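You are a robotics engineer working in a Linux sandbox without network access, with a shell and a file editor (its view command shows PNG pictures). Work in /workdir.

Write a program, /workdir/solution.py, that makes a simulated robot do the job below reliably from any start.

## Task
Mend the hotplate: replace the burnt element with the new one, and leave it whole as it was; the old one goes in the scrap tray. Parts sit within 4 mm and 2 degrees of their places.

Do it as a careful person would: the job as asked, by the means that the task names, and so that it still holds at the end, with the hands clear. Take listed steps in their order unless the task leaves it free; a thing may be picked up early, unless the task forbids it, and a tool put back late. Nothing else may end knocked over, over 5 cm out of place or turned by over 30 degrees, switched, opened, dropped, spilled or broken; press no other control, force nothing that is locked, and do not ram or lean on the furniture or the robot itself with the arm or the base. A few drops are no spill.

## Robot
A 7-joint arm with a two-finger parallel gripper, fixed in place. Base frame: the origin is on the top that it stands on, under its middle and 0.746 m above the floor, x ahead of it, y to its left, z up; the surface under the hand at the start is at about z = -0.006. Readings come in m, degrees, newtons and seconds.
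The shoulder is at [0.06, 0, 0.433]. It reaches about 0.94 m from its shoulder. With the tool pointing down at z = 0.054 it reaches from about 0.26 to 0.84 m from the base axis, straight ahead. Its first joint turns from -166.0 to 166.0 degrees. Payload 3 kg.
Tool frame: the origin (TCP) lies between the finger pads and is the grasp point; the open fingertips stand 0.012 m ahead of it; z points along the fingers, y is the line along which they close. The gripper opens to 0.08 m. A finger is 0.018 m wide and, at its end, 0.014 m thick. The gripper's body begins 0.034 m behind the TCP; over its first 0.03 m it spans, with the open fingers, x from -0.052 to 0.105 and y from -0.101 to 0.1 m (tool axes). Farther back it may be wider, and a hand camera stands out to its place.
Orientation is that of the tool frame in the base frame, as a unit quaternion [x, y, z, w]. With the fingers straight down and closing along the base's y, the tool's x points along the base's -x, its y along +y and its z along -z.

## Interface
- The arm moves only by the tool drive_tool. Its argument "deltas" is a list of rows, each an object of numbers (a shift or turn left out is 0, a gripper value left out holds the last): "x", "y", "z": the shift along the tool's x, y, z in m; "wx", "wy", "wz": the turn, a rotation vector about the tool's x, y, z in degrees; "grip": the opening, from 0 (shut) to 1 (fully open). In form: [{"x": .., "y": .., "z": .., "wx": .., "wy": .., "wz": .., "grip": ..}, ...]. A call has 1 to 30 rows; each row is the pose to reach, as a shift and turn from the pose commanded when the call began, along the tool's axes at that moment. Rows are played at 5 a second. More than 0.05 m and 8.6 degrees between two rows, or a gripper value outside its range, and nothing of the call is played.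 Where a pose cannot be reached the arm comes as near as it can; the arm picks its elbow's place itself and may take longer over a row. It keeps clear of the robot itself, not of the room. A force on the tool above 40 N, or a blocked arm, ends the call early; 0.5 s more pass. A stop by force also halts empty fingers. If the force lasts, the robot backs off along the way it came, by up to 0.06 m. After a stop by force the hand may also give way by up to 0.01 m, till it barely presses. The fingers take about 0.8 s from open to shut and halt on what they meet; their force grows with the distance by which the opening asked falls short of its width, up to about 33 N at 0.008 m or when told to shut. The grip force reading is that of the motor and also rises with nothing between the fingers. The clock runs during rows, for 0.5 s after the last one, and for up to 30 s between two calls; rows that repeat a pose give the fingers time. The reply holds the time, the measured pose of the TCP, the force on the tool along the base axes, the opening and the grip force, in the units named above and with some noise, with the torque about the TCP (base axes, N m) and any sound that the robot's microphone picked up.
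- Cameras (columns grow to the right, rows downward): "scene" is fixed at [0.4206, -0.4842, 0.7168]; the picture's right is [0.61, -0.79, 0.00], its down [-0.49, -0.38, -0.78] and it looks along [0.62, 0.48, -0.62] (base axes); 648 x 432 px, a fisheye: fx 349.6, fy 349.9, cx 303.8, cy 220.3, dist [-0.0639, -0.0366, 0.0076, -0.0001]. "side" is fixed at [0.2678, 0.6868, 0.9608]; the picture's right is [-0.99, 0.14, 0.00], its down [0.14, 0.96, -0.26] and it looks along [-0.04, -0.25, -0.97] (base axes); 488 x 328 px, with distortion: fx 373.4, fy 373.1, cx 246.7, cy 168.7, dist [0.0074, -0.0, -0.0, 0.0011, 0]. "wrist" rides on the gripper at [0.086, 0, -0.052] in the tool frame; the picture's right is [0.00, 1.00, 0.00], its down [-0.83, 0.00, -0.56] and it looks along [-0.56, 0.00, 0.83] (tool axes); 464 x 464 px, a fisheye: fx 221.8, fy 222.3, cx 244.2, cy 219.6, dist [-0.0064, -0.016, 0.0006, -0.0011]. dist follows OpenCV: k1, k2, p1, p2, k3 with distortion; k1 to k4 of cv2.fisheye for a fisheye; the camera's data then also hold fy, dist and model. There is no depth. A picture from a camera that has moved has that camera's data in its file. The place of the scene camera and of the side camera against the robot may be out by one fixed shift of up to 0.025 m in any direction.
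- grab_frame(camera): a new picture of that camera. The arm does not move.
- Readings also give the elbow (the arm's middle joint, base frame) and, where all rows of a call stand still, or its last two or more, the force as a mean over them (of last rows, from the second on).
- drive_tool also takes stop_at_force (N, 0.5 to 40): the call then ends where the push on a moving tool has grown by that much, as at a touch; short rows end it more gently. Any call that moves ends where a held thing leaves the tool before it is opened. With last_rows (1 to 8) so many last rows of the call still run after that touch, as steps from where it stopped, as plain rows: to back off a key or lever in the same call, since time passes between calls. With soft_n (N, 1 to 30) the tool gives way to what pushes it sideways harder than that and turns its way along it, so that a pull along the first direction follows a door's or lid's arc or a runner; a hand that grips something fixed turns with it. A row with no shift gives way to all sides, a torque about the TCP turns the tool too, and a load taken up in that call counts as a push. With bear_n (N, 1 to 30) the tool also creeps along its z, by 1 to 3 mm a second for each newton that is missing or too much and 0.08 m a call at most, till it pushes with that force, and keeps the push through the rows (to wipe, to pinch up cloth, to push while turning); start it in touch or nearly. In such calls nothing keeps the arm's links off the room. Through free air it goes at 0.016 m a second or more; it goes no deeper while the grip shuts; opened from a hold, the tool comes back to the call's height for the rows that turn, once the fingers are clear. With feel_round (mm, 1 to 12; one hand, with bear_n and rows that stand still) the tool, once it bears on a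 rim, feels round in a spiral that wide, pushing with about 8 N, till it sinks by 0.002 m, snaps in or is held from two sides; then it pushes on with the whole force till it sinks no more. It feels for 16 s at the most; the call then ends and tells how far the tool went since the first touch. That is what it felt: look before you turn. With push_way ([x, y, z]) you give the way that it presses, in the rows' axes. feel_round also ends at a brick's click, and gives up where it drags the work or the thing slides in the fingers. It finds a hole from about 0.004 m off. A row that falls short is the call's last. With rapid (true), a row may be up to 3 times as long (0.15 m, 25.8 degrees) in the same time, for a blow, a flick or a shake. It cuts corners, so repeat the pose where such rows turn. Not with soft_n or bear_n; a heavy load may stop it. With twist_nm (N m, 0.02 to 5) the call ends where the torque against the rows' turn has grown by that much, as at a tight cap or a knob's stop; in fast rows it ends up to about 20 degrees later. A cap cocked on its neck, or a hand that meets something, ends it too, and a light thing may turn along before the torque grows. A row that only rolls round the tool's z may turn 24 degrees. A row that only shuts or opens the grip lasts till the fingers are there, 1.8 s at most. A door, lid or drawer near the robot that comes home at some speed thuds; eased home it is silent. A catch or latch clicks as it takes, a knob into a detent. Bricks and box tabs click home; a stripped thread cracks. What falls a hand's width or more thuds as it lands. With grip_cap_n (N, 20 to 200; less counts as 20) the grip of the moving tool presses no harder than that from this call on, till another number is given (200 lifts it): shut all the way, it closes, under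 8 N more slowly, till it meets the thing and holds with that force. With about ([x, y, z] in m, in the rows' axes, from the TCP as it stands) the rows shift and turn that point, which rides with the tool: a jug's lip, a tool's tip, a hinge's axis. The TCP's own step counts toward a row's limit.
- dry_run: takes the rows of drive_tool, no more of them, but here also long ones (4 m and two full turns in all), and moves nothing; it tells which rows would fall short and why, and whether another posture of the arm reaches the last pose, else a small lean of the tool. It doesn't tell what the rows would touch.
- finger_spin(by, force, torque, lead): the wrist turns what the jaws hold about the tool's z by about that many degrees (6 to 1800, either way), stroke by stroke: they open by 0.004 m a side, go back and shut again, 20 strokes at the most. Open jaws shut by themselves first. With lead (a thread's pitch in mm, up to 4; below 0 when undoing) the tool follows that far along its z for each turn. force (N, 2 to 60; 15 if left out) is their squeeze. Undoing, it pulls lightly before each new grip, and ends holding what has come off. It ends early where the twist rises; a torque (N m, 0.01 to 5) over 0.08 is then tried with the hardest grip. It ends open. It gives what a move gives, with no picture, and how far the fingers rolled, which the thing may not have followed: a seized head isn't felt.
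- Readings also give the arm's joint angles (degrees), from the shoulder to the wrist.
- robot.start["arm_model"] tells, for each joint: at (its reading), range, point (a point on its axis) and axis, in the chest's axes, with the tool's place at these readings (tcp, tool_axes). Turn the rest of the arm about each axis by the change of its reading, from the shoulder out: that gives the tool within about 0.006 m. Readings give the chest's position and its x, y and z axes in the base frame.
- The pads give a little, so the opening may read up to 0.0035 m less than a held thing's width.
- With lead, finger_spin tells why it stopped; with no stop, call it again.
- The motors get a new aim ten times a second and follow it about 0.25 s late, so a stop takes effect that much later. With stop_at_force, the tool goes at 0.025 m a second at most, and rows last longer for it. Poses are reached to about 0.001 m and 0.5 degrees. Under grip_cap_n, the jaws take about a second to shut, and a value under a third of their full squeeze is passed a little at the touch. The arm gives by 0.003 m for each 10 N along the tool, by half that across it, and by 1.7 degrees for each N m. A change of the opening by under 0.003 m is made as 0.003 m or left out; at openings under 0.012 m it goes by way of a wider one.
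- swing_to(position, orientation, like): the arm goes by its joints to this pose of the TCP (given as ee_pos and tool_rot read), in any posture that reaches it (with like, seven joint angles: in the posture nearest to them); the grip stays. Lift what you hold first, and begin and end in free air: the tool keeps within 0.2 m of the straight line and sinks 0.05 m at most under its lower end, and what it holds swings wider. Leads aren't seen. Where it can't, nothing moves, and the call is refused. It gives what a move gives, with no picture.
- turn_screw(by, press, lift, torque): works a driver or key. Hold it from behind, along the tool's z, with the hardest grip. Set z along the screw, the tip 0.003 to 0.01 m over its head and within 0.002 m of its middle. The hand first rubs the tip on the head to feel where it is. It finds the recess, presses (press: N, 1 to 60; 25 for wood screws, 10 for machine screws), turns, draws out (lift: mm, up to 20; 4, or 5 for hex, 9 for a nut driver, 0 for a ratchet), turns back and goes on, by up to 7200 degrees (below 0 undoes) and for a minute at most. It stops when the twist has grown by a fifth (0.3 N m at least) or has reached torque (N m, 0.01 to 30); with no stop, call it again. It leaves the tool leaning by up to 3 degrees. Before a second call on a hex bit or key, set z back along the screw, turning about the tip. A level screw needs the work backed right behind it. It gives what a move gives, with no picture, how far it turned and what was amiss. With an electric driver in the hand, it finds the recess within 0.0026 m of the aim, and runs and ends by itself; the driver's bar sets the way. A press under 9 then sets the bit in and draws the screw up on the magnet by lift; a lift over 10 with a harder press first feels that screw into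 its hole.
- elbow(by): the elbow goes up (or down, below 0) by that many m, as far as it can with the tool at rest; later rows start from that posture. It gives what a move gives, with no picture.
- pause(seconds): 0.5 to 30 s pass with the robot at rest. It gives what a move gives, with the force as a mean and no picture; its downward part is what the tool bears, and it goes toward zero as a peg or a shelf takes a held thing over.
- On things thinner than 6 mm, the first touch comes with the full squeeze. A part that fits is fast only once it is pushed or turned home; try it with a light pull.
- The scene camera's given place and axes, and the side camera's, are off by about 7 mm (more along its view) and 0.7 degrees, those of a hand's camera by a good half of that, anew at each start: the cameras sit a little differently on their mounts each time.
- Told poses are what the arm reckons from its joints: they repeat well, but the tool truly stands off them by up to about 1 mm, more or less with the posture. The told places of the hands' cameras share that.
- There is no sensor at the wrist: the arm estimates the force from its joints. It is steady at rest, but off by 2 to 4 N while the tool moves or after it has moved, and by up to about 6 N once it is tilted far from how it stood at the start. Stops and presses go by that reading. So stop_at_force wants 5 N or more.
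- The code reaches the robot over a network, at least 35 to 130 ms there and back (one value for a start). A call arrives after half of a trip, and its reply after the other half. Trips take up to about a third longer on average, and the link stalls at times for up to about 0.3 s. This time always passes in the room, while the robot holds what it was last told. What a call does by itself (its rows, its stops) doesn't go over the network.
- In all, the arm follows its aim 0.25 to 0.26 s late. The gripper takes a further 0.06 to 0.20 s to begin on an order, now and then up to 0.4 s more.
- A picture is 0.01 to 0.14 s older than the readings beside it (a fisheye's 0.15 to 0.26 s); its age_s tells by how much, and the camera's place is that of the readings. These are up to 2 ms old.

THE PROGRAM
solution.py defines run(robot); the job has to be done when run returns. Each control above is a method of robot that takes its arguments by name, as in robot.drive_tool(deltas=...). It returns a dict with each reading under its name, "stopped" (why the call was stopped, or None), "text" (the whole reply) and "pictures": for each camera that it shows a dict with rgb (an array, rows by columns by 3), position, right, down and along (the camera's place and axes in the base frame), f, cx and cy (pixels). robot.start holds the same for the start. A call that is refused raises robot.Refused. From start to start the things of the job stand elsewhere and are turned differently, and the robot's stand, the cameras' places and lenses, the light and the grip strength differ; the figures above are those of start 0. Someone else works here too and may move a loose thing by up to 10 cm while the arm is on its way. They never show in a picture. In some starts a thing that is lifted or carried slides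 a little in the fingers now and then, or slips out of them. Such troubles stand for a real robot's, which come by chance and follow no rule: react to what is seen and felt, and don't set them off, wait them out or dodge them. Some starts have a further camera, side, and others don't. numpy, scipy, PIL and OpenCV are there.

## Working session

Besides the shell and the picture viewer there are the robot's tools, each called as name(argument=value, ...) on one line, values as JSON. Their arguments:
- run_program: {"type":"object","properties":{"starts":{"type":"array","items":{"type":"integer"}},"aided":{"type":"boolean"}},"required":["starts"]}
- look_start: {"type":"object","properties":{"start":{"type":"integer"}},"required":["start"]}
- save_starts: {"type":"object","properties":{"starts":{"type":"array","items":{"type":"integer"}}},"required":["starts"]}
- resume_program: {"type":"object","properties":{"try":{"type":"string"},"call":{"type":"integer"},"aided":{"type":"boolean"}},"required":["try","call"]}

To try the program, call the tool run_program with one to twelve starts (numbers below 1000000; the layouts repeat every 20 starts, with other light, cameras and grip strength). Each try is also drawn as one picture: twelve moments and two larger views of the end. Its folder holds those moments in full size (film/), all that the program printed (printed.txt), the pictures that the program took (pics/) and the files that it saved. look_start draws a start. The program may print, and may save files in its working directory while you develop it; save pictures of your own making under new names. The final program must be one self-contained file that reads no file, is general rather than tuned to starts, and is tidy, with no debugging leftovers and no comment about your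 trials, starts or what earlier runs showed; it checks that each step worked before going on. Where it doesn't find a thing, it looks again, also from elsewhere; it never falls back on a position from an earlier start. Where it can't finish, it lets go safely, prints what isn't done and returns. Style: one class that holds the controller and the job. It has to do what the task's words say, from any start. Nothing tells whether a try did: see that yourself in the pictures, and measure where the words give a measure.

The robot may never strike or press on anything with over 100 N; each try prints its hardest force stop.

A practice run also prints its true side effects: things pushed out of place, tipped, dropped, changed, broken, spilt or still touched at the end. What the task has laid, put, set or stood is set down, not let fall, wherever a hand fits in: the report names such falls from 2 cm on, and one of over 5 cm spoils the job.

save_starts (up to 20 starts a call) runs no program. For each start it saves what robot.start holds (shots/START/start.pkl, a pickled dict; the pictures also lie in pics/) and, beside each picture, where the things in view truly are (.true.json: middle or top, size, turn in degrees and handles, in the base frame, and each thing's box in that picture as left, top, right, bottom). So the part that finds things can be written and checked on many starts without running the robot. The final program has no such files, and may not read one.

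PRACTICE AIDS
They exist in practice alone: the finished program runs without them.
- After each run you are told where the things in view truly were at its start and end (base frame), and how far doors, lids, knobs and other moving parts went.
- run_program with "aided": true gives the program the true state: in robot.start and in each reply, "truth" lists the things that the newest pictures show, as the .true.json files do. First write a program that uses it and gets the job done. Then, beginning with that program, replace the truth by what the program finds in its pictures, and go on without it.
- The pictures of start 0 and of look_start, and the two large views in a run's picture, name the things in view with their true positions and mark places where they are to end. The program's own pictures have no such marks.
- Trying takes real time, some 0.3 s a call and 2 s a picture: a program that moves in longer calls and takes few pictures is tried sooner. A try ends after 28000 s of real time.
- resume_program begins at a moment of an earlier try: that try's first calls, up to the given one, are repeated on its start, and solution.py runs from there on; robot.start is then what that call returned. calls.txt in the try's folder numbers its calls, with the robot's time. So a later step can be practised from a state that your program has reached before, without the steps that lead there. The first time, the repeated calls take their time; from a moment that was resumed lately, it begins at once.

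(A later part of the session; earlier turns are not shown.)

```bash
cd /workdir && cat mk.sh && cat vision.py
```

```text
#!/bin/bash
# mk.sh            -> clean solution ; mk.sh dev '{drops}' seed -> with harness
cd /workdir; cat vision.py control.py > solution.py; cp solution.py sol.py
if [ "$1" = dev ]; then echo "DROPS=${2:-dict()}; SEED=${3:-0}" >> solution.py; cat harness.py >> solution.py; fi
python -c "import solution"
"""Mend the hotplate: grid off, burnt element into the scrap tray, new element in, grid back on.

Things are found in the wrist camera's pictures by fitting models of their edges. A pose is a 4 x 4
matrix in the base frame; lengths are in m, angles in degrees, forces in N.
"""
from contextlib import suppress
from types import SimpleNamespace as Record

import cv2
import numpy as np
from scipy.spatial.transform import Rotation

UP = np.array([0.0, 0.0, 1.0])

# Measures of the parts. A part's origin is the middle of its foot. The case's origin is the middle
# of its steel top, with x along the pins and away from the tray, and y toward the leaflet.
CASE_HALF, CASE_HEIGHT, STEEL_HALF, RING_TOP = 0.1, 0.058, 0.096, 0.011
TRAY_HALF, TRAY_HEIGHT, TRAY_FLOOR = 0.08, 0.028, 0.004
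BOARD_HALF, BOARD_HEIGHT = (0.34, 0.145), 0.009
DISC_RADIUS, DISC_TOP, KNOB_RADIUS, KNOB_TOP = 0.0597, 0.0118, 0.0127, 0.0262
SOCKET_OFFSET, SOCKET_RADIUS, COIL_START, COIL_PITCH, COIL_TURNS = 0.02, 0.0048, 0.028, 0.0076, 3.5
GRID_RADIUS, GRID_TOP, BAR_HALF, BAR_FOOT, BAR_END = 0.081, 0.043, 0.0035, 0.032, 0.0785
TABLE_DEPTH = CASE_HEIGHT + BOARD_HEIGHT
FOOT_RING, UPPER_RING = (0.074, 0.0805, 0.0005, 0.008), (0.044, 0.0488, 0.035, 0.041)


# ---------------------------------------------------------------- geometry

def turn(axis, degrees):
    return Rotation.from_euler(axis, degrees, degrees=True).as_matrix()


def wrap(angle, period=360.0):
    return (angle + period / 2) % period - period / 2


def make_pose(place, axes=np.eye(3)):
    """One pose, or a stack of poses from a stack of places."""
    pose = np.zeros(np.shape(place)[:-1] + (4, 4))
    pose[..., :3, :3], pose[..., :3, 3], pose[..., 3, 3] = axes, place, 1.0
    return pose


def transform(pose, points):
    """Points given in a pose's frame, in the frame that the pose is given in."""
    points = np.asarray(points, float)
    if pose.ndim == 2:
        return points @ pose[:3, :3].T + pose[:3, 3]
    return points @ pose[:, :3, :3].transpose(0, 2, 1) + pose[:, None, :3, 3]


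def nudged(pose, step):
    """The pose shifted by step[:3] and turned about its origin by the rotation vector step[3:]."""
    axes = Rotation.from_rotvec(step[..., 3:], degrees=True).as_matrix() @ pose[..., :3, :3]
    return make_pose(pose[..., :3, 3] + step[..., :3], axes)


def offset(pose, origin):
    """The step that nudges origin to pose."""
    spin = Rotation.from_matrix(pose[:3, :3] @ origin[:3, :3].T).as_rotvec(degrees=True)
    return np.r_[pose[:3, 3] - origin[:3, 3], spin]


def apart(pose, other):
    """The level distance between two poses."""
    return np.linalg.norm(pose[:2, 3] - other[:2, 3])


def yaw_of(pose):
    return np.degrees(np.arctan2(pose[1, 0] - pose[0, 1], pose[0, 0] + pose[1, 1]))


def tilt_of(pose):
    return np.degrees(np.arccos(np.clip(pose[2, 2], -1, 1)))


def spun(pose, degrees):
    """The pose turned about its own z."""
    return pose @ make_pose(np.zeros(3), turn('z', degrees))


def compass(count):
    """Level unit vectors, evenly spread."""
    angles = (np.arange(count) + 0.5) * 2 * np.pi / count
    return np.c_[np.cos(angles), np.sin(angles), np.zeros(count)]


def ramp(value, zero, one):
    return np.clip((value - zero) / (one - zero), 0, 1)


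# ---------------------------------------------------------------- models of the things

# What changes across an edge: mixes of red, green and blue, one of which grows on the way outward.
GREENER = np.array([[-1.5, 3.0, -1.5]])
OFF_IRON = np.array([[1.0, 0.0, 0.0], [0.0, -0.2, -0.2]])
OFF_SOOT = np.array([[1.0, 0.0, 0.0], [2.0, -2.0, 0.0]])
OFF_CREAM = np.array([[0.5, 0.5, 0.5], [-0.5, -0.5, -0.5], [2.5, 0.0, -2.5], [-2.5, 0.0, 2.5]])
BRASS_TO_CREAM = np.array([[-0.4, 0.0, 1.4]])
BRASS_TO_SOOT = np.array([[-1.0, -0.5, 1.5]])


def edge(points, side, face, always=False):
    """Rows of edge samples: place, direction, the normals of the two faces that meet there, and
    whether the edge also shows where it is no part of the outline."""
    side, face = (np.broadcast_to(normal, points.shape) for normal in (side, face))
    return np.c_[points, np.cross(side, face), side, face, np.full(len(points), always)]


def circle(radius, height, count, face=UP, inward=False, always=False, middle=0.0):
    out = compass(count)
    return edge(out * radius + [middle, 0, height], -out if inward else out, face, always)


def fourfold(rows, start=0):
    """Points or edge samples, repeated at quarter turns."""
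    copies = []
    for angle in range(start, start + 360, 90):
        copy = np.array(rows, float)
        for column in range(0, copy.shape[1] - 2, 3):
            copy[:, column:column + 3] = copy[:, column:column + 3] @ turn('z', angle).T
        copies.append(copy)
    return np.vstack(copies)


def square(half, height, count, always=False):
    points = np.linspace([half, -0.88 * half, height], [half, 0.88 * half, height], count)
    return fourfold(edge(points, [1, 0, 0], UP, always))


def make_model(edges, cues, enough, knob=False, grazing=0.0):
    """edges: samples, with what changes across them. cues: a colour, points that have it and points that
    lack it. enough: the likeness that leaves no doubt. grazing: the flattest sight of a far edge."""
    return Record(edges=edges, cues=cues, enough=enough, knob=knob, grazing=grazing)


def case_model():
    cue = 'green', square(CASE_HALF - 0.0015, -0.001, 7)[:, :3], square(0.088, 0, 7)[:, :3]
    return make_model([(square(STEEL_HALF, 0, 30, True), GREENER)], [cue], 0.25, grazing=0.9)


def tray_model():
    foot = square(TRAY_HALF - 0.002, 0, 15) * np.r_[np.ones(11), -1, 1]
    cue = 'red', square(0.074, 0.022, 7)[:, :3], square(0.09, 0.022, 7)[:, :3]
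    return make_model([(np.vstack([square(TRAY_HALF, TRAY_HEIGHT - 0.001, 15), foot]), GREENER / 2)], [cue], 0.5)


def element_model(burnt):
    ring = compass(24)
    top = UP * DISC_TOP
    outline = np.vstack([ring * 0.055, ring[::2] * 0.034]) + top, np.vstack([ring, ring[::2]]) * 0.069 + UP * 0.008
    sockets = np.vstack([circle(SOCKET_RADIUS, DISC_TOP, 20, always=True, middle=x)
                         for x in (-SOCKET_OFFSET, SOCKET_OFFSET)])
    if burnt:
        rims = np.vstack([circle(DISC_RADIUS, DISC_TOP, 90), circle(DISC_RADIUS, 0, 90, -UP)])
        return make_model([(rims, OFF_SOOT), (sockets, BRASS_TO_SOOT)], [('soot', *outline)], 0.6, knob=True)
    rims = np.vstack([circle(DISC_RADIUS, DISC_TOP, 90, always=True), circle(KNOB_RADIUS, KNOB_TOP, 24, always=True)])
    coil = np.vstack([ring * 0.051, ring * 0.037]) + top, np.vstack([ring * 0.06, ring * 0.025]) + top
    return make_model([(rims, OFF_CREAM), (sockets, BRASS_TO_CREAM)], [('cream', *outline), ('speckled', *coil)],
                      0.4, knob=True)


def grid_model():
    rims = np.vstack([circle(radius, height, count, face, inward)
                      for (inner, outer, foot, top), count in ((FOOT_RING, 56), (UPPER_RING, 32))
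                      for radius, inward in ((inner, True), (outer, False))
                      for height, face in ((foot, -UP), (top, UP))])
    rims = rims[abs(abs(rims[:, 0]) - abs(rims[:, 1])) > 0.012]
    bars = [edge(np.linspace([0.014, y * BAR_HALF, z], [far, y * BAR_HALF, z], 14), [0, y, 0], face)
            for y in (-1, 1) for z, face, far in ((GRID_TOP, UP, 0.075), (BAR_FOOT, -UP, 0.068))]
    legs = [edge(np.linspace([BAR_END, y * BAR_HALF, 0.012], [BAR_END, y * BAR_HALF, 0.04], 5), [0, y, 0], [1, 0, 0])
            for y in (-1, 1)]
    spoke, beside = np.linspace([0.025, 0, 0.038], [0.076, 0, 0.038], 4), np.array([0, 0.012, 0])
    ring, low = compass(16), UP * 0.004
    cue = ('dark', np.vstack([fourfold(np.vstack([spoke, spoke]), 45), ring * 0.077 + low, ring * 0.077 + low]),
           np.vstack([fourfold(np.vstack([spoke + beside, spoke - beside]), 45), ring * 0.09 + low, ring * 0.066 + low]))
    return make_model([(np.vstack([rims, fourfold(np.vstack(bars + legs), 45)]), OFF_IRON)], [cue], 0.4)


MODELS = {'case': case_model(), 'tray': tray_model(), 'grid': grid_model(),
          'burnt element': element_model(True), 'new element': element_model(False)}


# ---------------------------------------------------------------- pictures

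def pixels(lens, points):
    """Columns and rows of points given in the camera's frame."""
    x, y, z = points[..., 0], points[..., 1], points[..., 2]
    k = np.r_[lens.get('dist', []), np.zeros(5)]
    if lens.get('model') == 'fisheye':
        across = np.sqrt(x * x + y * y) + 1e-9
        angle = np.minimum(np.arctan2(across, z), 1.4)
        a2 = angle * angle
        scale = angle * (1 + a2 * (k[0] + a2 * (k[1] + a2 * (k[2] + a2 * k[3])))) / across
        u, v = x * scale, y * scale
    else:
        z = np.maximum(z, 0.6 * np.hypot(x, y) + 1e-9)
        x, y = x / z, y / z
        r2 = x * x + y * y
        scale = 1 + r2 * (k[0] + r2 * (k[1] + r2 * k[4]))
        u = x * scale + 2 * k[2] * x * y + k[3] * (r2 + 2 * x * x)
        v = y * scale + 2 * k[3] * x * y + k[2] * (r2 + 2 * y * y)
    return np.stack([lens['cx'] + lens['f'] * u, lens['cy'] + lens.get('fy', lens['f']) * v], -1)


def project(view, points, camera=None):
    camera = view.camera if camera is None else camera
    return pixels(view.lens, (points - camera[:3, 3]) @ camera[:3, :3])


def sample(image, at):
    """An image's values at a two-dimensional array of pixel places."""
    return cv2.remap(image, at.astype(np.float32), None, cv2.INTER_LINEAR)


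def clear_sight(lens, camera_in_tool, width):
    """1 where the picture shows the room, 0 on the hand and outside the lens's circle."""
    rows, columns = lens['rgb'].shape[:2]
    mask = np.zeros((rows, columns), np.uint8)
    radius = max(rows, columns) * (0.475 if lens.get('model') == 'fisheye' else 1)
    cv2.circle(mask, (columns // 2, rows // 2), int(radius), 1, -1)
    solids = [[[x, side * (width / 2 + y), z] for x in (-0.012, 0.012)
               for y, z in ((-0.002, 0.014), (0.017, 0.014), (0.033, -0.03), (-0.002, -0.04), (0.033, -0.04))]
              for side in (-1, 1)]
    solids += [[[x, y + dy, -0.033] for x in (-0.3, 0.04) for dy in (0, 0.02)] + [[0, y, -0.2], [0, y + 0.02, -0.2]]
               for y in np.arange(-0.16, 0.15, 0.02)]
    for corners in solids:
        at = pixels(lens, transform(np.linalg.inv(camera_in_tool), corners))
        cv2.fillConvexPoly(mask, cv2.convexHull(at.round().astype(np.int32)), 0)
    return mask.astype(np.float32)


def make_view(picture, tool, width, mount):
    """A white-balanced wrist picture with its camera's pose; mount corrects the pose as told."""
    axes = Rotation.from_matrix(np.c_[picture['right'], picture['down'], picture['along']]).as_matrix()
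    told = make_pose(picture['position'], axes)
    clear = clear_sight(picture, np.linalg.inv(tool) @ told @ mount, width)
    rgb = picture['rgb'].astype(np.float32)
    shown = rgb[clear > 0]
    pale = shown[np.ptp(shown, axis=1) <= 0.35 * shown.max(1)]
    pale = pale if len(pale) > 1000 else shown
    white = np.median(pale[pale[:, 2] >= np.percentile(pale[:, 2], 50)], axis=0)
    return Record(lens=picture, told=told, camera=told @ mount, clear=clear, rgb=rgb / (white + 1), maps={})


def blank_out(view, kind, pose):
    """Mark what a held thing hides as out of sight."""
    points = np.vstack([rows[:, :3] for rows, _ in MODELS[kind].edges])
    cv2.fillConvexPoly(view.clear, cv2.convexHull(project(view, transform(pose, points)).astype(np.int32)), 0)
    view.maps.clear()


def colour_map(view, colour, blur):
    """Three layers: how like the colour a pixel is, a tone whose step by 1 is a clear contrast, and clear sight."""
    if (colour, blur) not in view.maps:
        red, green, blue = cv2.split(np.log(cv2.GaussianBlur(view.rgb, (0, 0), 0.8) + 0.05))
        light, warm = (red + green + blue) / 3, red - blue
        if colour == 'green':
            like = tone = ramp(green - red, 0.04, 0.16) * ramp(light, -1.8, -1.4) * ramp(green - blue, -0.1, 0)
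        elif colour == 'red':
            like = tone = ramp(red - 2 * green + blue, 0.15, 0.45) * ramp(red - green, 0.2, 0.4)
        elif colour == 'dark':
            like, tone = ramp(red, -0.3, -0.8), -red / 0.6
        elif colour == 'soot':
            like, tone = ramp(light, -0.1, -0.5) * ramp(warm, 0.5, 0.3), -(red + warm) / 0.6
        elif colour == 'brass':
            like = tone = ramp(warm - cv2.blur(warm, (25, 25)), 0, 0.5)
        elif colour == 'cream':
            like, tone = ramp(warm, -0.06, 0.03) * ramp(warm, 0.42, 0.3) * ramp(light, -1.2, -0.8), warm / 0.15
        else:
            corners = cv2.cornerMinEigenVal(np.log(view.rgb.mean(2) + 0.05), 5)
            like, tone = ramp(warm, 0.5, 0.35) * ramp(light, -1.3, -0.9), np.log(abs(corners) + 1e-4) / 2
        layers = cv2.merge([like, tone])
        if colour in ('green', 'dark'):
            layers = cv2.dilate(layers, np.ones((2 * blur - 1,) * 2))
        view.maps[colour, blur] = np.dstack([cv2.GaussianBlur(layers, (0, 0), blur), view.clear])
    return view.maps[colour, blur]


# ---------------------------------------------------------------- finding things

# How far a pose may be off its guess: the shift along x, y, z and the turn about them.
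FLAT = np.array([0.01, 0.01, 0.001, 0.05, 0.05, 6])
LEVEL = np.array([0.01, 0.01, 0.008, 0.05, 0.05, 6])
FREE = np.array([0.01, 0.01, 0.01, 8, 8, 6])
CLOSE = np.array([0.003, 0.003, 0.003, 1.5, 1.5, 4])
SURE = 0.38


def cue_score(cue, poses, views, blur):
    """For each pose, 0 to 1: the cue's colour shows where it should and stands out from what is beside it."""
    colour, *probes = cue
    points, total, seen = [transform(poses, probe) for probe in probes], 0.0, 0.0
    for view in views:
        scale = view.lens['f'] / (abs(view.camera[2, 3] - poses[0, 2, 3]) + 0.03)
        layers = colour_map(view, colour, max(1, round(blur * scale)))
        inside, outside = (sample(layers, project(view, p)) for p in points)
        step = inside[..., 1] - outside[..., 1]
        step = np.clip(abs(step) if colour == 'cream' else step, -1 if colour == 'speckled' else 0, 1)
        clear = inside[..., 2] * outside[..., 2]
        total, seen = total + (clear * inside[..., 0] * step).mean(1), seen + clear.mean(1)
    return total / np.maximum(seen + 0.1, 0.5)


def likeness(model, poses, views, blur):
    return np.concatenate([np.mean([cue_score(cue, batch, views, blur) for cue in model.cues], axis=0)
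                           for batch in np.array_split(poses, len(poses) // 4000 + 1)])


def lattice(model, middle, reach, heights, tilts, step=0.012):
    """Poses that cover a round patch: level ones, and those with the given tilts to all sides."""
    line = np.arange(-np.floor(reach / step), reach / step) * step
    places = np.array([[middle[0] + x, middle[1] + y, z] for x in line for y in line for z in heights
                       if x * x + y * y <= reach * reach])
    leans = Rotation.from_rotvec([0 * UP] + [tilt * way for tilt in tilts for way in compass(10)], degrees=True)
    return np.concatenate([make_pose(places, lean @ turn('z', yaw))
                           for lean in leans.as_matrix() for yaw in range(0, 1 if model.knob else 90, 10)])


def best_apart(poses, scores, count, gap):
    """The best poses, no two of them nearer together than gap."""
    scores, chosen = scores.copy(), []
    for _ in range(count):
        chosen.append(poses[scores.argmax()])
        scores[np.linalg.norm(poses[:, :3, 3] - chosen[-1][:3, 3], axis=1) < gap] = -1
    return chosen


def climb(model, pose, views, spread):
    """Better a pose's likeness by ever smaller random steps."""
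    random = np.random.default_rng(0)
    for scale in (1, 0.7, 0.5, 0.35, 0.2, 0.12):
        steps = random.normal(size=(300, 6)) * spread * scale
        steps[0] = 0
        scores = likeness(model, nudged(pose, steps), views, 0.003 * scale)
        pose = nudged(pose, steps[np.argsort(-scores)[:8]].mean(0))
    return pose


def past_knob(points, eye):
    """Which points of an element are not hidden by its knob from an eye, all in the element's frame."""
    sight, visible = eye - points, np.ones(points.shape[:-1], bool)
    for height in (0.018, 0.022, KNOB_TOP - 0.0005):
        crossing = points[..., :2] + sight[..., :2] * (height - points[..., 2:]) / sight[..., 2:]
        visible &= (points[..., 2] > height) | (np.linalg.norm(crossing, axis=-1) > KNOB_RADIUS + 0.0015)
    return visible


def match_edges(model, pose, view, reach):
    """Seek each visible edge sample across its edge, up to reach pixels away. Gives rows of: the
    sample's place on the thing, the pixel found, the edge's normal in the picture, a weight."""
    eye = transform(np.linalg.inv(pose), view.camera[:3, 3])
    steps = np.arange(-reach - 1.5, reach + 1.6, 0.5)
    matches = [np.zeros((0, 8))]
    for rows, change in model.edges:
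        sight = eye - rows[:, :3]
        side, face = ((sight * rows[:, c:c + 3]).sum(1) for c in (6, 9))
        visible = np.where(rows[:, 12] > 0, face > np.maximum(0, -side * model.grazing), side * face < 0)
        if model.knob:
            visible &= past_knob(rows[:, :3], eye)
        rows = rows[visible]
        if not len(rows):
            continue
        outward = rows[:, 6:9] + rows[:, 9:12] * (1 - rows[:, 12:])
        at, ahead, out = (project(view, transform(pose, rows[:, :3] + 1e-4 * way)) for way in (0, rows[:, 3:6], outward))
        along = (ahead - at) / (np.linalg.norm(ahead - at, axis=1, keepdims=True) + 1e-12)
        normal = along[:, ::-1] * [1, -1]
        normal *= np.sign((normal * (out - at)).sum(1))[:, None]
        line = at[:, None] + normal[:, None] * steps[:, None]
        profile = sum(sample(view.rgb, line + along[:, None] * shift) for shift in (-1.2, 0, 1.2)) / 3
        slope = ((profile[:, 4:] - profile[:, :-4]) @ change.T).max(2) / (profile.mean((1, 2))[:, None] + 0.1)
        before, here, after = slope[:, :-2], slope[:, 1:-1], slope[:, 2:]
        peaks = np.where((here >= before) & (here > after), here, 0)
        pick = np.arange(len(rows)), (np.sqrt(peaks.clip(0)) * np.exp(-0.7 * (steps[3:-3] / reach) ** 2)).argmax(1)
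        bend = np.minimum(before[pick] - 2 * here[pick] + after[pick], -1e-9)
        shift = steps[3:-3][pick[1]] + np.clip(0.25 * (before[pick] - after[pick]) / bend, -0.5, 0.5)
        clear = sample(view.clear, line).min(1) > 0.9
        matches.append(np.c_[rows[:, :3], at + normal * shift[:, None], normal, ramp(peaks[pick], 0.03, 0.12)][clear])
    return np.vstack(matches)


def misses(matches, pose, view, camera=None):
    """By how many pixels the model's edges miss those found."""
    return ((project(view, transform(pose, matches[:, :3]), camera) - matches[:, 3:5]) * matches[:, 5:7]).sum(1)


def solve(errors, weights, values, spread, tolerance):
    """Robust least squares for values that are expected within spread of zero."""
    probes = np.diag(spread * 1e-3)
    start = errors(values)
    slopes = np.array([(errors(values + probe) - start) * 1e3 for probe in probes]).T
    change = np.zeros(len(values))
    for _ in range(6):
        trust = weights / (1 + ((start + slopes @ change) / tolerance) ** 2) ** 2 / tolerance ** 2
        change = -np.linalg.solve(slopes.T * trust @ slopes + np.eye(len(values)),
                                  slopes.T @ (trust * start) + values / spread)
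    return values + change * spread


def support(model, pose, views):
    """The share of the thing's visible edges that the pictures bear out."""
    matches = [match_edges(model, pose, view, 3) for view in views]
    hits = np.concatenate([m[:, 7] * ramp(abs(misses(m, pose, v)), 1.5, 0.5) for m, v in zip(matches, views)])
    return hits.sum() / max(len(hits), 20 + 25 * len(views))


def fit(model, guess, views, spread, start):
    """Going from start, the pose within about spread of guess whose edges lie best on those in the views."""
    step = offset(start, guess)
    for reach in (7, 5, 3, 2, 2):
        matches = [match_edges(model, nudged(guess, step), view, reach) for view in views]

        def errors(values):
            pose = nudged(guess, values)
            return np.concatenate([misses(m, pose, v) for m, v in zip(matches, views)])

        step = solve(errors, np.vstack(matches)[:, 7], step, spread, reach / 2)
    return nudged(guess, step)


def turned_to_sockets(pose, views):
    """An element's pose, turned so that its x points to the socket at which the coil begins."""
    rings = compass(180)[:, None] * SOCKET_OFFSET + compass(12) * (SOCKET_RADIUS - 0.001) + UP * DISC_TOP
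    brass = 0.0
    for view in views:
        layers = sample(colour_map(view, 'brass', 1), project(view, transform(pose, rings)))
        eye = transform(np.linalg.inv(pose), view.camera[:3, 3])
        brass += (layers[..., 0] * layers[..., 2] * past_knob(rings, eye)).mean(1)
    angle = 2 * (brass[:90] + brass[90:]).argmax() + 1
    laps = COIL_TURNS - np.arange(600) / 200
    radii = COIL_START + COIL_PITCH * laps
    coil = np.c_[radii * np.cos(2 * np.pi * laps), radii * np.sin(2 * np.pi * laps), np.full(len(laps), DISC_TOP)]
    return min((spun(pose, angle), spun(pose, angle + 180)),
               key=lambda way: sum(sample(v.rgb, project(v, transform(way, coil))[None]).mean() for v in views))


def best_fit(kind, guesses, views, spread):
    """The best pose that the guesses lead to, and how sure it is, from 0 to 1."""
    model, random = MODELS[kind], np.random.default_rng(0)

    def attempt(guess, start):
        pose = fit(model, guess, views, spread, start)
        alike = ramp(likeness(model, pose[None], views, 0)[0], model.enough / 4, model.enough)
        return Record(guess=guess, pose=pose, sure=support(model, pose, views) * alike)

    tries = [attempt(guess, guess) for guess in guesses]
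    for _ in range(8 + 3 * len(guesses)):
        best = max(tries, key=lambda found: found.sure)
        tries.append(attempt(best.guess, nudged(best.pose, random.normal(size=6) * spread * 0.5)))
    return max(tries, key=lambda found: found.sure)


def find(kind, views, near, reach, heights, spread, tilts=()):
    """Seek a thing within reach of the pose near. It counts as moved only where another place fits clearly better."""
    model = MODELS[kind]
    poses = lattice(model, near[:3, 3], reach, heights, tilts)
    peaks = best_apart(poses, likeness(model, poses, views, 0.004), 8 if tilts else 5, 0.02)
    stayed = best_fit(kind, [near], views, spread)
    moved = best_fit(kind, [climb(model, peak, views, spread) for peak in peaks], views, spread)
    found = moved if moved.sure > stayed.sure * (1.15 if apart(moved.pose, stayed.pose) > 0.015 else 1) else stayed
    return best_fit(kind, [turned_to_sockets(found.pose, views)], views, spread / 2) if model.knob else found


def find_part(kind, views, near, reach, top):
    """Seek a loose part, lying flat on the table, the board or the case (whose top is given), or else leaning."""
    flat = find(kind, views, near, reach, [top - TABLE_DEPTH, top - CASE_HEIGHT, top], FLAT)
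    if flat.sure > 0.8:
        return flat
    heights, tilts = top + np.arange(-0.05, 0.02, 0.02), (18, 36, 54) if MODELS[kind].knob else (28,)
    leaning = max(best_fit(kind, [flat.pose], views, FREE), find(kind, views, near, 0.8 * reach, heights, FREE, tilts),
                  key=lambda found: found.sure)
    return leaning if leaning.sure > flat.sure + 0.08 else flat


def looks_bare(middle, radius, views):
    """Whether a round patch is all pale table top."""
    points = (np.linspace(0, radius, 6)[:, None, None] * compass(24) + middle)
    pale = np.zeros(points.shape[:2], bool)
    for view in views:
        at = project(view, points)
        rgb = sample(cv2.blur(view.rgb, (5, 5)), at)
        pale |= (sample(view.clear, at) > 0.9) & (rgb.min(2) > 0.35) & (rgb.min(2) > 0.72 * rgb.max(2))
    return pale.mean() > 0.98


def fit_mount(guess, views):
    """How the camera sits on its mount, and the case's pose, from views of the case from several sides."""
    model, values = MODELS['case'], np.zeros(12)
    spread = np.r_[0.01, 0.01, 0.01, 0.05, 0.05, 5, np.full(3, 0.002), np.full(3, 0.12)]
    matches = [match_edges(model, best_fit('case', [guess], [view], spread[:6]).pose, view, 2) for view in views]

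    def errors(values):
        case, mount = nudged(guess, values[:6]), nudged(np.eye(4), values[6:])
        return np.concatenate([misses(m, case, v, v.told @ mount) for m, v in zip(matches, views)])

    for tolerance in (20, 4, 1.5, 1):
        values = solve(errors, np.vstack(matches)[:, 7], values, spread, tolerance)
    return nudged(np.eye(4), values[6:]), nudged(guess, values[:6])
```

```bash
cd /workdir && cat control.py | head -330
```

```text
# ---------------------------------------------------------------- the hand

DOWN = np.diag([-1.0, 1.0, -1.0, 1.0])
SHOULDER, SHOULDER_HEIGHT = np.array([0.06, 0.0, 0.0]), 0.433
WRIST_BACK, WRIST_ASIDE = 0.207, 0.088    # from the tool to the middle of the wrist
LEAST_STRETCH, MOST_STRETCH = 0.224, 0.7  # from shoulder to wrist
LEAST_BEND = 39                           # between that line and the tool
STAND = [-0.2, -0.145, -0.1], [0.145, 0.225, 0.1]
HAND = np.array([[x, side * y, -z] for z in (0.034, 0.07, 0.11) for side in (-1, 1)
                 for x, y in ((-0.052, 0.02), (-0.04, 0.06), (-0.04, 0.1), (0.04, 0.1), (0.04, 0.05), (0.108, 0.02))])
HOVER = 0.045                             # from a part, for the last look before a grip
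FAST, CARRY, SLOW, CREEP = 0.04, 0.025, 0.004, 0.001    # m a row


def raised(pose, height):
    return make_pose(pose[:3, 3] + UP * height, pose[:3, :3])


def at_height(pose, height):
    return raised(pose, height - pose[2, 3])


def backed(tool, distance):
    return tool @ make_pose(-UP * distance)


def azimuth(place):
    return np.degrees(np.arctan2(place[1], place[0] - SHOULDER[0]))


def reach_of(pose):
    return apart(pose, make_pose(SHOULDER))


def roll_of(tool):
    """The hand's turn against the direction from the shoulder; the wrist's range is centred on 45."""
    return wrap(yaw_of(tool @ DOWN) - azimuth(tool[:3, 3]) - 45) + 45


def pointing_down(place, roll, pitch=0):
    return make_pose(place, turn('z', azimuth(place) + roll) @ turn('y', pitch)) @ DOWN


def kept_between(pose, nearest, farthest):
    """The pose, shifted toward or away from the shoulder until its reach is within these bounds."""
    change = np.clip(reach_of(pose), nearest, farthest) - reach_of(pose)
    return make_pose(turn('z', azimuth(pose[:3, 3])) @ [change, 0, 0]) @ pose


def leaned(tool):
    """The tool, leaned out or in as little as needed where the arm could not fold or stretch enough."""
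    across = turn('z', azimuth(tool[:3, 3]))[:, 1]
    poses = nudged(tool, np.outer(sorted(np.arange(-30, 45, 0.25), key=abs), np.r_[0, 0, 0, across]))
    wrists = poses[:, :3, 3] - WRIST_BACK * poses[:, :3, 2] + WRIST_ASIDE * np.cross(across, poses[:, :3, 2])
    spans = wrists - SHOULDER - UP * SHOULDER_HEIGHT
    stretch = np.linalg.norm(spans, axis=1)
    bend = np.degrees(np.arccos((spans * poses[:, :3, 2]).sum(1) / stretch))
    ease = np.min([stretch / LEAST_STRETCH, MOST_STRETCH / stretch, bend / LEAST_BEND], axis=0)
    return poses[ease.clip(0, 1).argmax()]


def path(start, goal, step):
    """Poses along a straight line, or one that skirts the base, turning the way round that the wrist allows."""
    twist = np.r_[np.zeros(5), roll_of(goal) + azimuth(goal[:3, 3]) - roll_of(start) - azimuth(start[:3, 3])]
    rest = offset(goal, nudged(start, twist))
    nearest = min(reach_of(start), reach_of(goal), 0.3)
    count = int(np.linalg.norm(rest[:3]) / step) + 1
    while True:
        poses = [leaned(kept_between(nudged(nudged(start, twist * share), rest * share), nearest, np.inf))
                 for share in np.arange(count + 1) / count]
        sharpest = max(np.linalg.norm(offset(a, b)[3:]) for a, b in zip(poses, poses[1:]))
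        if sharpest < 6 or count > 200:
            return poses[1:]
        count = int(count * sharpest / 5.5) + 1


def box_distance(points, low, high):
    """The least distance of the points from a box, below zero inside it."""
    beyond = np.maximum(np.subtract(low, points), np.subtract(points, high))
    return (np.linalg.norm(beyond.clip(0), axis=-1) + beyond.max(-1).clip(None, 0)).min()


def require(condition, complaint):
    if not condition:
        raise RuntimeError(complaint)


# ---------------------------------------------------------------- the job

class Mender:
    """Drives the arm and does the job. A step that goes wrong raises RuntimeError and is tried again."""

    def __init__(self, robot):
        self.robot = robot
        self.mount = np.eye(4)     # how the wrist camera sits off its told place
        self.poses = {}            # where each thing was last seen, or is to be sought first
        self.held = None           # the part in the fingers
        self.in_hand = None        # its pose in the tool's frame
        self.snapped = False       # whether the new element has gone home
        self.fallen = set()        # parts that have slipped out and not been set down since
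        self.spots = []            # bare places on the table
        self.random = np.random.default_rng(0)
        self.setbacks = 0          # failed tries at the present step
        self.note(robot.start)

    def run(self):
        steps = [('find the hotplate', self.survey),
                 ('take the grid off', lambda: self.bring('grid', 'table', self.grid_is_aside)),
                 ('put the burnt element in the tray', lambda: self.bring('burnt element', 'tray', self.is_scrapped)),
                 ('fit the new element', lambda: self.bring('new element', 'case', self.element_is_home)),
                 ('put the grid back', lambda: self.bring('grid', 'case', self.grid_is_home))]
        while steps and self.persist(*steps[0]):
            steps.pop(0)
        self.persist('clear the hand', self.withdraw)
        print('Not done: ' + '; '.join(words for words, _ in steps) if steps else 'The hotplate is mended.')

    def persist(self, words, step):
        for self.setbacks in range(10):
            try:
                if self.setbacks:
                    self.free_hand()
                step()
                return True
            except (RuntimeError, self.robot.Refused) as trouble:
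                print(f'Trying to {words}: {trouble}')
        return False

    # -------- moving

    def note(self, reply):
        """Take in the readings of a reply."""
        self.reply = reply
        self.tool = make_pose(reply['ee_pos'], Rotation.from_quat(reply['tool_rot']).as_matrix())
        if self.held == 'new element' and 'snap' in str(reply.get('heard')):
            self.snapped = True
        if self.held:
            kind = self.held
            self.poses[kind] = self.tool @ self.in_hand
            if reply['width'] < 0.012:
                self.held = None
                self.fallen.add(kind)
                raise RuntimeError(f'the {kind} slipped out of the fingers')

    def rows(self, poses):
        steps = (offset(np.linalg.inv(self.tool) @ pose, np.eye(4)).tolist() for pose in poses)
        return [dict(zip(('x', 'y', 'z', 'wx', 'wy', 'wz'), step)) for step in steps]

    def move(self, goal, step, rest=0, **options):
        """Go straight to goal; gives why the move was stopped, if it was."""
        poses = path(self.tool, goal, step) + [goal] * rest
        for part in np.array_split(poses, (len(poses) + 29) // 30):
            self.note(self.robot.drive_tool(deltas=self.rows(part), **options))
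            if self.reply['stopped']:
                break
        return self.reply['stopped']

    def go(self, goal, step=None):
        """Move through free air."""
        stopped = self.move(goal, step or (CARRY if self.held else FAST))
        require(not stopped, stopped)
        require(np.linalg.norm(offset(goal, self.tool)[:3]) < 0.008, 'the arm fell short')

    def feel(self, goal, step=CREEP):
        """Move until a touch; gives how far the goal still is."""
        self.move(goal, step, stop_at_force=7)
        return np.linalg.norm(offset(goal, self.tool)[:3])

    def bear(self, rise):
        """Aim that much higher, against whatever holds the tool; gives the upward force on it."""
        self.move(raised(self.tool, rise), CREEP, rest=3)
        return self.reply['contact_force'][2]

        self.note(self.robot.drive_tool(deltas=[{'grip': opening}] * 2))

    @property
    def top(self):
        return self.poses['case'][2, 3]

    def safe_height(self):
        """The tool's height at which it, and what it holds, passes over the things on the bench."""
        if 'board' not in self.poses:
            return 0.35
        if not self.held:
            return self.top + 0.11
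        highest, radius = (KNOB_TOP, GRID_RADIUS) if self.held == 'grid' else (RING_TOP, DISC_RADIUS)
        droop = radius * np.sin(np.radians(tilt_of(self.poses[self.held])))
        return self.top + highest + 0.022 + self.in_hand[2, 3] + droop

    def rise(self):
        for _ in range(3):
            if self.tool[2, 3] < self.safe_height() - 0.004:
                self.go(at_height(self.tool, self.safe_height()), CARRY / 2)

    def travel(self, goal):
        """Go up and across, to end above goal."""
        self.rise()
        above = at_height(goal, max(goal[2, 3], self.safe_height()))
        self.go(above)
        if abs(self.reply['joint angles'][2]) > 30:
            self.go(raised(above, 0.05))
            self.untwist()
            self.go(above)

    def untwist(self):
        """Bring the elbow back in line with the hand, before the shoulder can flip over."""
        joints, place = self.reply['joint angles'], self.reply['ee_pos']
        in_line = [float(azimuth(place)), joints[1], 0, joints[3], 0, joints[5], -float(roll_of(self.tool))]
        with suppress(self.robot.Refused):
            self.note(self.robot.swing_to(position=place, orientation=self.reply['tool_rot'], like=in_line))

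    def clearance(self, tool):
        """The room between the hand's body and the stand, the case, the leaflet behind the board and the table."""
        points = transform(tool, HAND)
        by_case, by_board = (transform(np.linalg.inv(self.poses[name]), points) for name in ('case', 'board'))
        above_table = by_board[:, 2] + TABLE_DEPTH
        return min(box_distance(points, *STAND),
                   box_distance(by_case, [-CASE_HALF, -CASE_HALF, -0.1], [CASE_HALF, CASE_HALF, RING_TOP]),
                   0.9 * (BOARD_HALF[1] + 0.005 + above_table / 2 - by_board[:, 1]).min(),
                   above_table.min() - BOARD_HEIGHT - TRAY_HEIGHT / 2)

    def strain(self, tool):
        """How awkward a pose of the hand is; after setbacks chance has a say, so that other ways get tried."""
        roll = roll_of(tool)
        return (((roll - 30) / 120) ** 2 + 0.3 * max(0, -85 - roll, roll - 175)
                + (max(0, 0.028 - self.clearance(tool)) / 0.008) ** 2 + self.setbacks * self.random.random() / 2)

    # -------- looking

    def look(self):
        """Take a picture at rest. It also tells how a held part sits in the fingers."""
        self.note(self.robot.pause(seconds=0.5))
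        picture = self.robot.grab_frame(camera='wrist')['pictures']['wrist']
        view = make_view(picture, self.tool, self.reply['width'], self.mount)
        if self.held:
            guesses = [backed(self.tool, -slide) @ self.in_hand for slide in (0, 0.004, 0.008)]
            found = best_fit(self.held, guesses, [view], CLOSE)
            require(found.sure > SURE, f'cannot see how the {self.held} sits in the fingers')
            self.poses[self.held], self.in_hand = found.pose, np.linalg.inv(self.tool) @ found.pose
            blank_out(view, self.held, found.pose)
        return view

    def look_from(self, place, roll, pitch=0):
        """Look down from above a place, keeping within the arm's easy reach."""
        self.travel(kept_between(pointing_down(place, roll, pitch), 0.29, 0.7))
        return self.look()

    def accept(self, kind, found):
        """Keep a sure finding. Of the four turns in which a square thing looks alike, the nearest to its last counts."""
        if found.sure > SURE:
            quarters = 0 if MODELS[kind].knob else round((yaw_of(self.poses[kind]) - yaw_of(found.pose)) / 90)
            self.poses[kind] = spun(found.pose, 90 * quarters)
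        return found.sure > SURE

    def follow(self, kind, views):
        """Find the case or the tray in views of where it was."""
        height = self.poses['board'][2, 3] - (CASE_HEIGHT if kind == 'tray' else 0)
        return self.accept(kind, find(kind, views, at_height(self.poses[kind], height), 0.15, [height], FLAT))

    def locate(self, kind):
        """Find a thing from two sides: where it was last, or else anywhere on the bench. Gives the views."""
        board, last = self.poses['board'], self.poses[kind]
        sweep = [board @ make_pose([x, y, 0]) for x in (-0.24, 0, 0.24) for y in (0, -0.24)]
        for number, near in enumerate([last, last] + sorted(sweep, key=lambda pose: apart(pose, last))):
            x, y, _ = transform(np.linalg.inv(board), near[:3, 3])
            place = transform(board, [x, min(y, 0.06), 0.15 if number or self.held else 0])
            rolls = sorted((-40, 120) if number == 1 else (0, 80), key=lambda roll: abs(roll - roll_of(self.tool)))
            views = [self.look_from(place, roll) for roll in rolls]
            if kind != 'case' and apart(near, self.poses['case']) < 0.05:
                self.follow('case', views)
            if self.follow(kind, views) if kind in ('case', 'tray') else self.spot_part(kind, views, near, number < 1):
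                return views
        raise RuntimeError(f'cannot find the {kind}')

    def spot_part(self, kind, views, near, wary):
        """Find a part in the views. Neither the parked grid nor the leaflet's drawings may pass for it."""
        if kind != 'grid' and apart(near, self.poses['grid']) > 0.12:
            for view in views:
                blank_out(view, 'grid', self.poses['grid'])
        found = find_part(kind, views, near, 0.18, self.top)
        doubtful = wary and found.sure < 0.5 and np.linalg.norm(offset(found.pose, self.poses[kind])[:3]) > 0.01
        behind = transform(np.linalg.inv(self.poses['board']), found.pose[:3, 3])[1] > BOARD_HALF[1]
        on_grid = kind != 'grid' and apart(found.pose, self.poses['grid']) < GRID_RADIUS and found.sure < 0.6
        return not (doubtful or behind or on_grid) and self.accept(kind, found)

    def scout(self):
        """Find the case and the tray beside it, first from where the hand is and then from all round."""
        side = 1 if azimuth(self.tool[:3, 3]) > 0 else -1
        circuit = [SHOULDER + turn('z', side * angle) @ [0.45, 0, 0] for angle in (45, 90, 45, 0, -45, -90)]
        for place, roll in [(self.tool[:3, 3], roll_of(self.tool))] + [(place, 20 * self.setbacks) for place in circuit]:
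            views = [self.look_from(place, roll)]
            case = find('case', views, at_height(make_pose(place), TABLE_DEPTH), 0.55, [TABLE_DEPTH], LEVEL)
            if case.sure < SURE / 2 or reach_of(case.pose) < 0.2:
                continue
            views = [self.look_from(case.pose[:3, 3], 0)]
            case = find('case', views, case.pose, 0.3, [TABLE_DEPTH], LEVEL)
            foot = raised(case.pose, -CASE_HEIGHT)
            tray = find('tray', views, foot, 0.4, [foot[2, 3]], LEVEL)
            if min(case.sure, tray.sure) > SURE:
                away = case.pose[:3, 3] - tray.pose[:3, 3]
                return max((spun(case.pose, a) for a in range(0, 360, 90)), key=lambda pose: pose[:3, 0] @ away), tray.pose
        raise RuntimeError('no hotplate with a tray beside it is in sight')

    def survey(self):
        """Find the hotplate, calibrate the camera on it, and note the bare places on the table before it."""
        self.poses = {}
        case, tray = self.scout()
        self.poses = {'case': case, 'board': case}
        views = [self.look_from(raised(case, height)[:3, 3], roll, pitch) for height, roll, pitch in
                 ((0.24, -50, 0), (0.11, -50, 0), (0.13, 10, 30), (0.11, 40, 0), (0.11, 130, 0), (0.24, 100, 0))]
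        self.mount, case = fit_mount(case, views)
        for view in views:
            view.camera = view.told @ self.mount
        require(min(support(MODELS['case'], case, [view]) for view in views) > 0.3, 'the views of the case disagree')
        self.poses = {'case': case, 'board': case, 'grid': case, 'burnt element': case, 'tray': tray,
                      'new element': case @ make_pose([0.24, 0, -CASE_HEIGHT])}
        spots = [case @ make_pose([x, -BOARD_HALF[1] - 0.115, -TABLE_DEPTH]) for x in np.arange(-0.3, 0.31, 0.03)]
        self.spots = [spot for spot in spots if box_distance(spot[None, :3, 3], *STAND) > GRID_RADIUS + 0.02
                      and 0.22 < reach_of(spot) < 0.76 and looks_bare(spot[:3, 3], GRID_RADIUS + 0.015, views)]
        require(self.spots, 'there is no room on the table for the grid')

    # -------- handling

    def bring(self, kind, site, is_there):
        """Bring a part to the table, the tray or the case, and see that it is there.

        A part that fell into its final place is set down anew, unless it has snapped home.
        """
```

```bash
cd /workdir && cat control.py | tail -n +331
```

```text
        if is_there(self.locate(kind)) and (kind not in self.fallen or kind == 'new element' or site == 'table'):
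            return
        self.take(kind, site)
        self.put(site)
        require(is_there(self.locate(kind)), f'the {kind} is not where it should be')

    def placings(self, kind, site):
        """The poses, in the site's frame, in which a part may be put down there, each with a cost."""
        if site == 'case':
            return [(spun(np.eye(4), a), 10 * bool(a)) for a in range(0, 360, 90 if kind == 'grid' else 180)]
        return [(spun(make_pose(UP * (TRAY_FLOOR if site == 'tray' else 0)), a), 0) for a in range(0, 360, 20)]

    def easiest_placing(self, kind, site, grip):
        return min(((placing, cost + self.strain(self.poses[site] @ placing @ grip))
                    for placing, cost in self.placings(kind, site)), key=lambda choice: choice[1])

    def choose_grip(self, kind, site):
        """The tool's pose in the part's frame: across the grid's crossing, or on the knob with a socket in sight.

        The hand may lean on the knob, where that gives it room or spares the wrist.
        """
        part = self.poses[kind]

        def cost(grip):
            leaning = (tilt_of(grip @ DOWN) / 18) ** 2 + (tilt_of(part @ grip @ DOWN) / 20) ** 2
            here = self.strain(part @ grip) + leaning + (grip[2, 1] / 0.03) ** 2
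            if site == 'table':
                return here
            hidden_socket = 4 * grip[1, 0] ** 6 if kind == 'new element' else 0
            return here + self.easiest_placing(kind, site, grip)[1] + hidden_socket

        height, every, leans = (GRID_TOP - 0.001, 90, [0]) if kind == 'grid' else (KNOB_TOP, 15, range(-30, 31, 10))
        tools = [leaned(spun(part, angle) @ make_pose(UP * height, turn('y', lean)) @ DOWN)
                 for angle in range(0, 360, every) for lean in leans]
        grips = sorted((np.linalg.inv(part) @ tool for tool in tools if self.clearance(tool) > 0), key=cost)
        require(grips, f'the hand has no room at the {kind}')
        return next((grip for grip in grips[:30] if self.can_approach(part @ grip)), grips[0])

    def can_approach(self, goal):
        hover = backed(goal, HOVER)
        stops = [self.tool, at_height(hover, max(hover[2, 3], self.safe_height())), hover, goal]
        legs = [path(start, end, FAST) for start, end in zip(stops, stops[1:])]
        poses = [pose for leg in legs for pose in leg[::-(len(leg) // 10 + 1)][::-1]]
        return 'row' not in str(self.robot.dry_run(deltas=self.rows(poses)).get('would fall short'))

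    def take(self, kind, site):
        grip = self.choose_grip(kind, site)
        hover = backed(self.poses[kind] @ grip, HOVER)
        self.travel(hover)
        self.go(hover, CARRY)
        views = [self.look()]
        if self.sits_in_case(kind, 0.006, 180) and site != 'case':
            require(self.follow('case', views) and self.sits_in_case(kind, 0.01, 180), 'the case has moved')
            self.poses[kind] = make_pose(self.poses['case'][:3, 3], turn('z', yaw_of(self.poses[kind])))
        else:
            require(self.accept(kind, best_fit(kind, [self.poses[kind]], views, CLOSE)), f'the {kind} has moved')
            if self.top - self.poses[kind][2, 3] > CASE_HEIGHT - 0.003 and tilt_of(self.poses[kind]) < 3:
                self.spots.append(make_pose(self.poses[kind][:3, 3]))
        goal = self.poses[kind] @ grip
        self.set_grip(0.58)
        self.feel(backed(goal, 0.02), SLOW)
        require(self.feel(goal) < 0.004, f'the fingers did not get down to the {kind}')
        if self.reply['stopped']:
            self.bear(0.001)
        self.set_grip(0.0)
        require(0.02 < self.reply['width'] < 0.036, f'the fingers did not shut on the {kind}')
        self.held, self.in_hand = kind, np.linalg.inv(self.tool) @ self.poses[kind]
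        require(self.comes_free(), f'the {kind} is stuck')
        self.snapped = self.snapped and kind != 'new element'
        self.go(raised(self.tool, 0.012), SLOW)
        self.rise()
        self.look()

    def comes_free(self):
        """Pull lightly at the held part. If it is fast, ease off and let go of it."""
        if self.bear(0.006) > (-15 if self.held == 'grid' else -11.5):
            return True
        self.bear(-0.006)
        self.let_go()
        return False

    def let_go(self):
        """Open part way, as the fingers' backs would catch in the grid, and fully once they are clear."""
        self.fallen.discard(self.held)
        self.held = None
        self.set_grip(0.55)
        self.go(backed(self.tool, 0.035), 2 * SLOW)
        self.set_grip(1.0)

    def choose_spot(self):
        """The handiest bare place on the table that no loose thing is near."""
        others = [self.poses[kind] for kind in ('grid', 'burnt element', 'new element', 'tray') if kind != self.held]

        def cost(spot):
            return (apart(spot, self.poses['case']) + 8 * max(0, 0.38 - reach_of(spot), reach_of(spot) - 0.68)
                    + 12 * max(0, 0.14 - box_distance(spot[None, :3, 3], *STAND))
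                    + 30 * sum(max(0, 0.22 - apart(spot, other)) for other in others)
                    + self.setbacks * self.random.random() / 10)

        return min(self.spots, key=cost)

    def put(self, site):
        """Carry the held part to the table, the tray or the case, line it up, set it down and let go."""
        kind = self.held
        if site == 'table':
            self.poses[site] = self.choose_spot()
        placing, _ = self.easiest_placing(kind, site, np.linalg.inv(self.in_hand))

        def aim(height):
            return raised(self.poses[site] @ placing @ np.linalg.inv(self.in_hand), height)

        self.travel(aim(0))
        views = [self.look()]
        if site != 'table' and not (self.follow(site, views) and apart(self.tool, aim(0)) < 0.01):
            self.locate(site)
            placing, _ = self.easiest_placing(kind, site, np.linalg.inv(self.in_hand))
            self.travel(aim(0))
            views = [self.look()]
        hover = RING_TOP + 0.009 if site == 'case' else 0.04
        self.go(aim(hover), 2 * SLOW)
        for _ in range(3 if site == 'case' else 0):
            require(self.follow(site, views + [self.look()]) and apart(self.tool, aim(0)) < 0.01, 'the case has moved')
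            error = offset(aim(hover), self.tool)
            if np.linalg.norm(error[:2]) < 0.0007 and np.linalg.norm(error[3:]) < 0.8:
                break
            self.feel(aim(hover), 2 * CREEP)
        self.feel(aim(-0.006))
        require(self.reply['stopped'], f'nothing bears the {kind}')
        if site == 'case':
            self.press_home()
        require(self.tool[2, 3] - aim(0)[2, 3] < (0.005 if site == 'case' else 0.012), f'the {kind} does not go down')
        if (kind, site) == ('new element', 'case') and not self.snapped:
            self.snapped = not self.comes_free()
            require(self.snapped, 'the new element does not hold')
        else:
            self.let_go()

    def press_home(self):
        """Press in small steps: lightly while the part finds its seat, and the element then firmly till it snaps."""
        start, pushed = self.tool[2, 3], 0.0
        while pushed < 0.03 and not (self.held == 'new element' and self.snapped):
            force = self.bear(-0.0015)
            pushed += 0.0015
            seating = self.held == 'new element' and self.poses[self.held][2, 3] - self.top < 0.005
            if self.reply['stopped']:
                return
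            if force > (31 if seating else 3 if self.held == 'grid' else 14):
                break
        self.bear(pushed - (start - self.tool[2, 3]))

    def free_hand(self):
        """After a setback: set down what the hand holds, on the table or else where it is, and stand clear."""
        if self.held and self.comes_free():
            try:
                self.put('table')
            except (RuntimeError, self.robot.Refused):
                if self.held:
                    self.feel(at_height(self.tool, self.top - TABLE_DEPTH))
                    self.let_go()
        self.rise()
        self.set_grip(1.0)

    def withdraw(self):
        self.free_hand()
        self.go(at_height(self.tool, max(self.tool[2, 3], 0.28)))

    # -------- checks

    def sits_in_case(self, kind, distance, degrees):
        pose = np.linalg.inv(self.poses['case']) @ self.poses[kind]
        return (np.linalg.norm(pose[:3, 3] * [1, 1, 0.7]) < distance and tilt_of(pose) < degrees
                and abs(wrap(yaw_of(pose), 90 if kind == 'grid' else 180)) < degrees)

    def grid_is_aside(self, views):
        return all(apart(self.poses['grid'], self.poses[other]) > 0.2 for other in ('case', 'tray', 'new element'))

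    def is_scrapped(self, views):
        if apart(self.poses['burnt element'], self.poses['tray']) < 0.15:
            self.follow('tray', views)
        x, y, z = transform(np.linalg.inv(self.poses['tray']), self.poses['burnt element'][:3, 3])
        return max(abs(x), abs(y)) < TRAY_HALF - DISC_RADIUS + 0.003 and z < TRAY_FLOOR + 0.007

    def element_is_home(self, views):
        return self.snapped and self.sits_in_case('new element', 0.004, 10)

    def grid_is_home(self, views):
        return self.sits_in_case('grid', 0.0028, 1.3)


def run(robot):
    Mender(robot).run()
```

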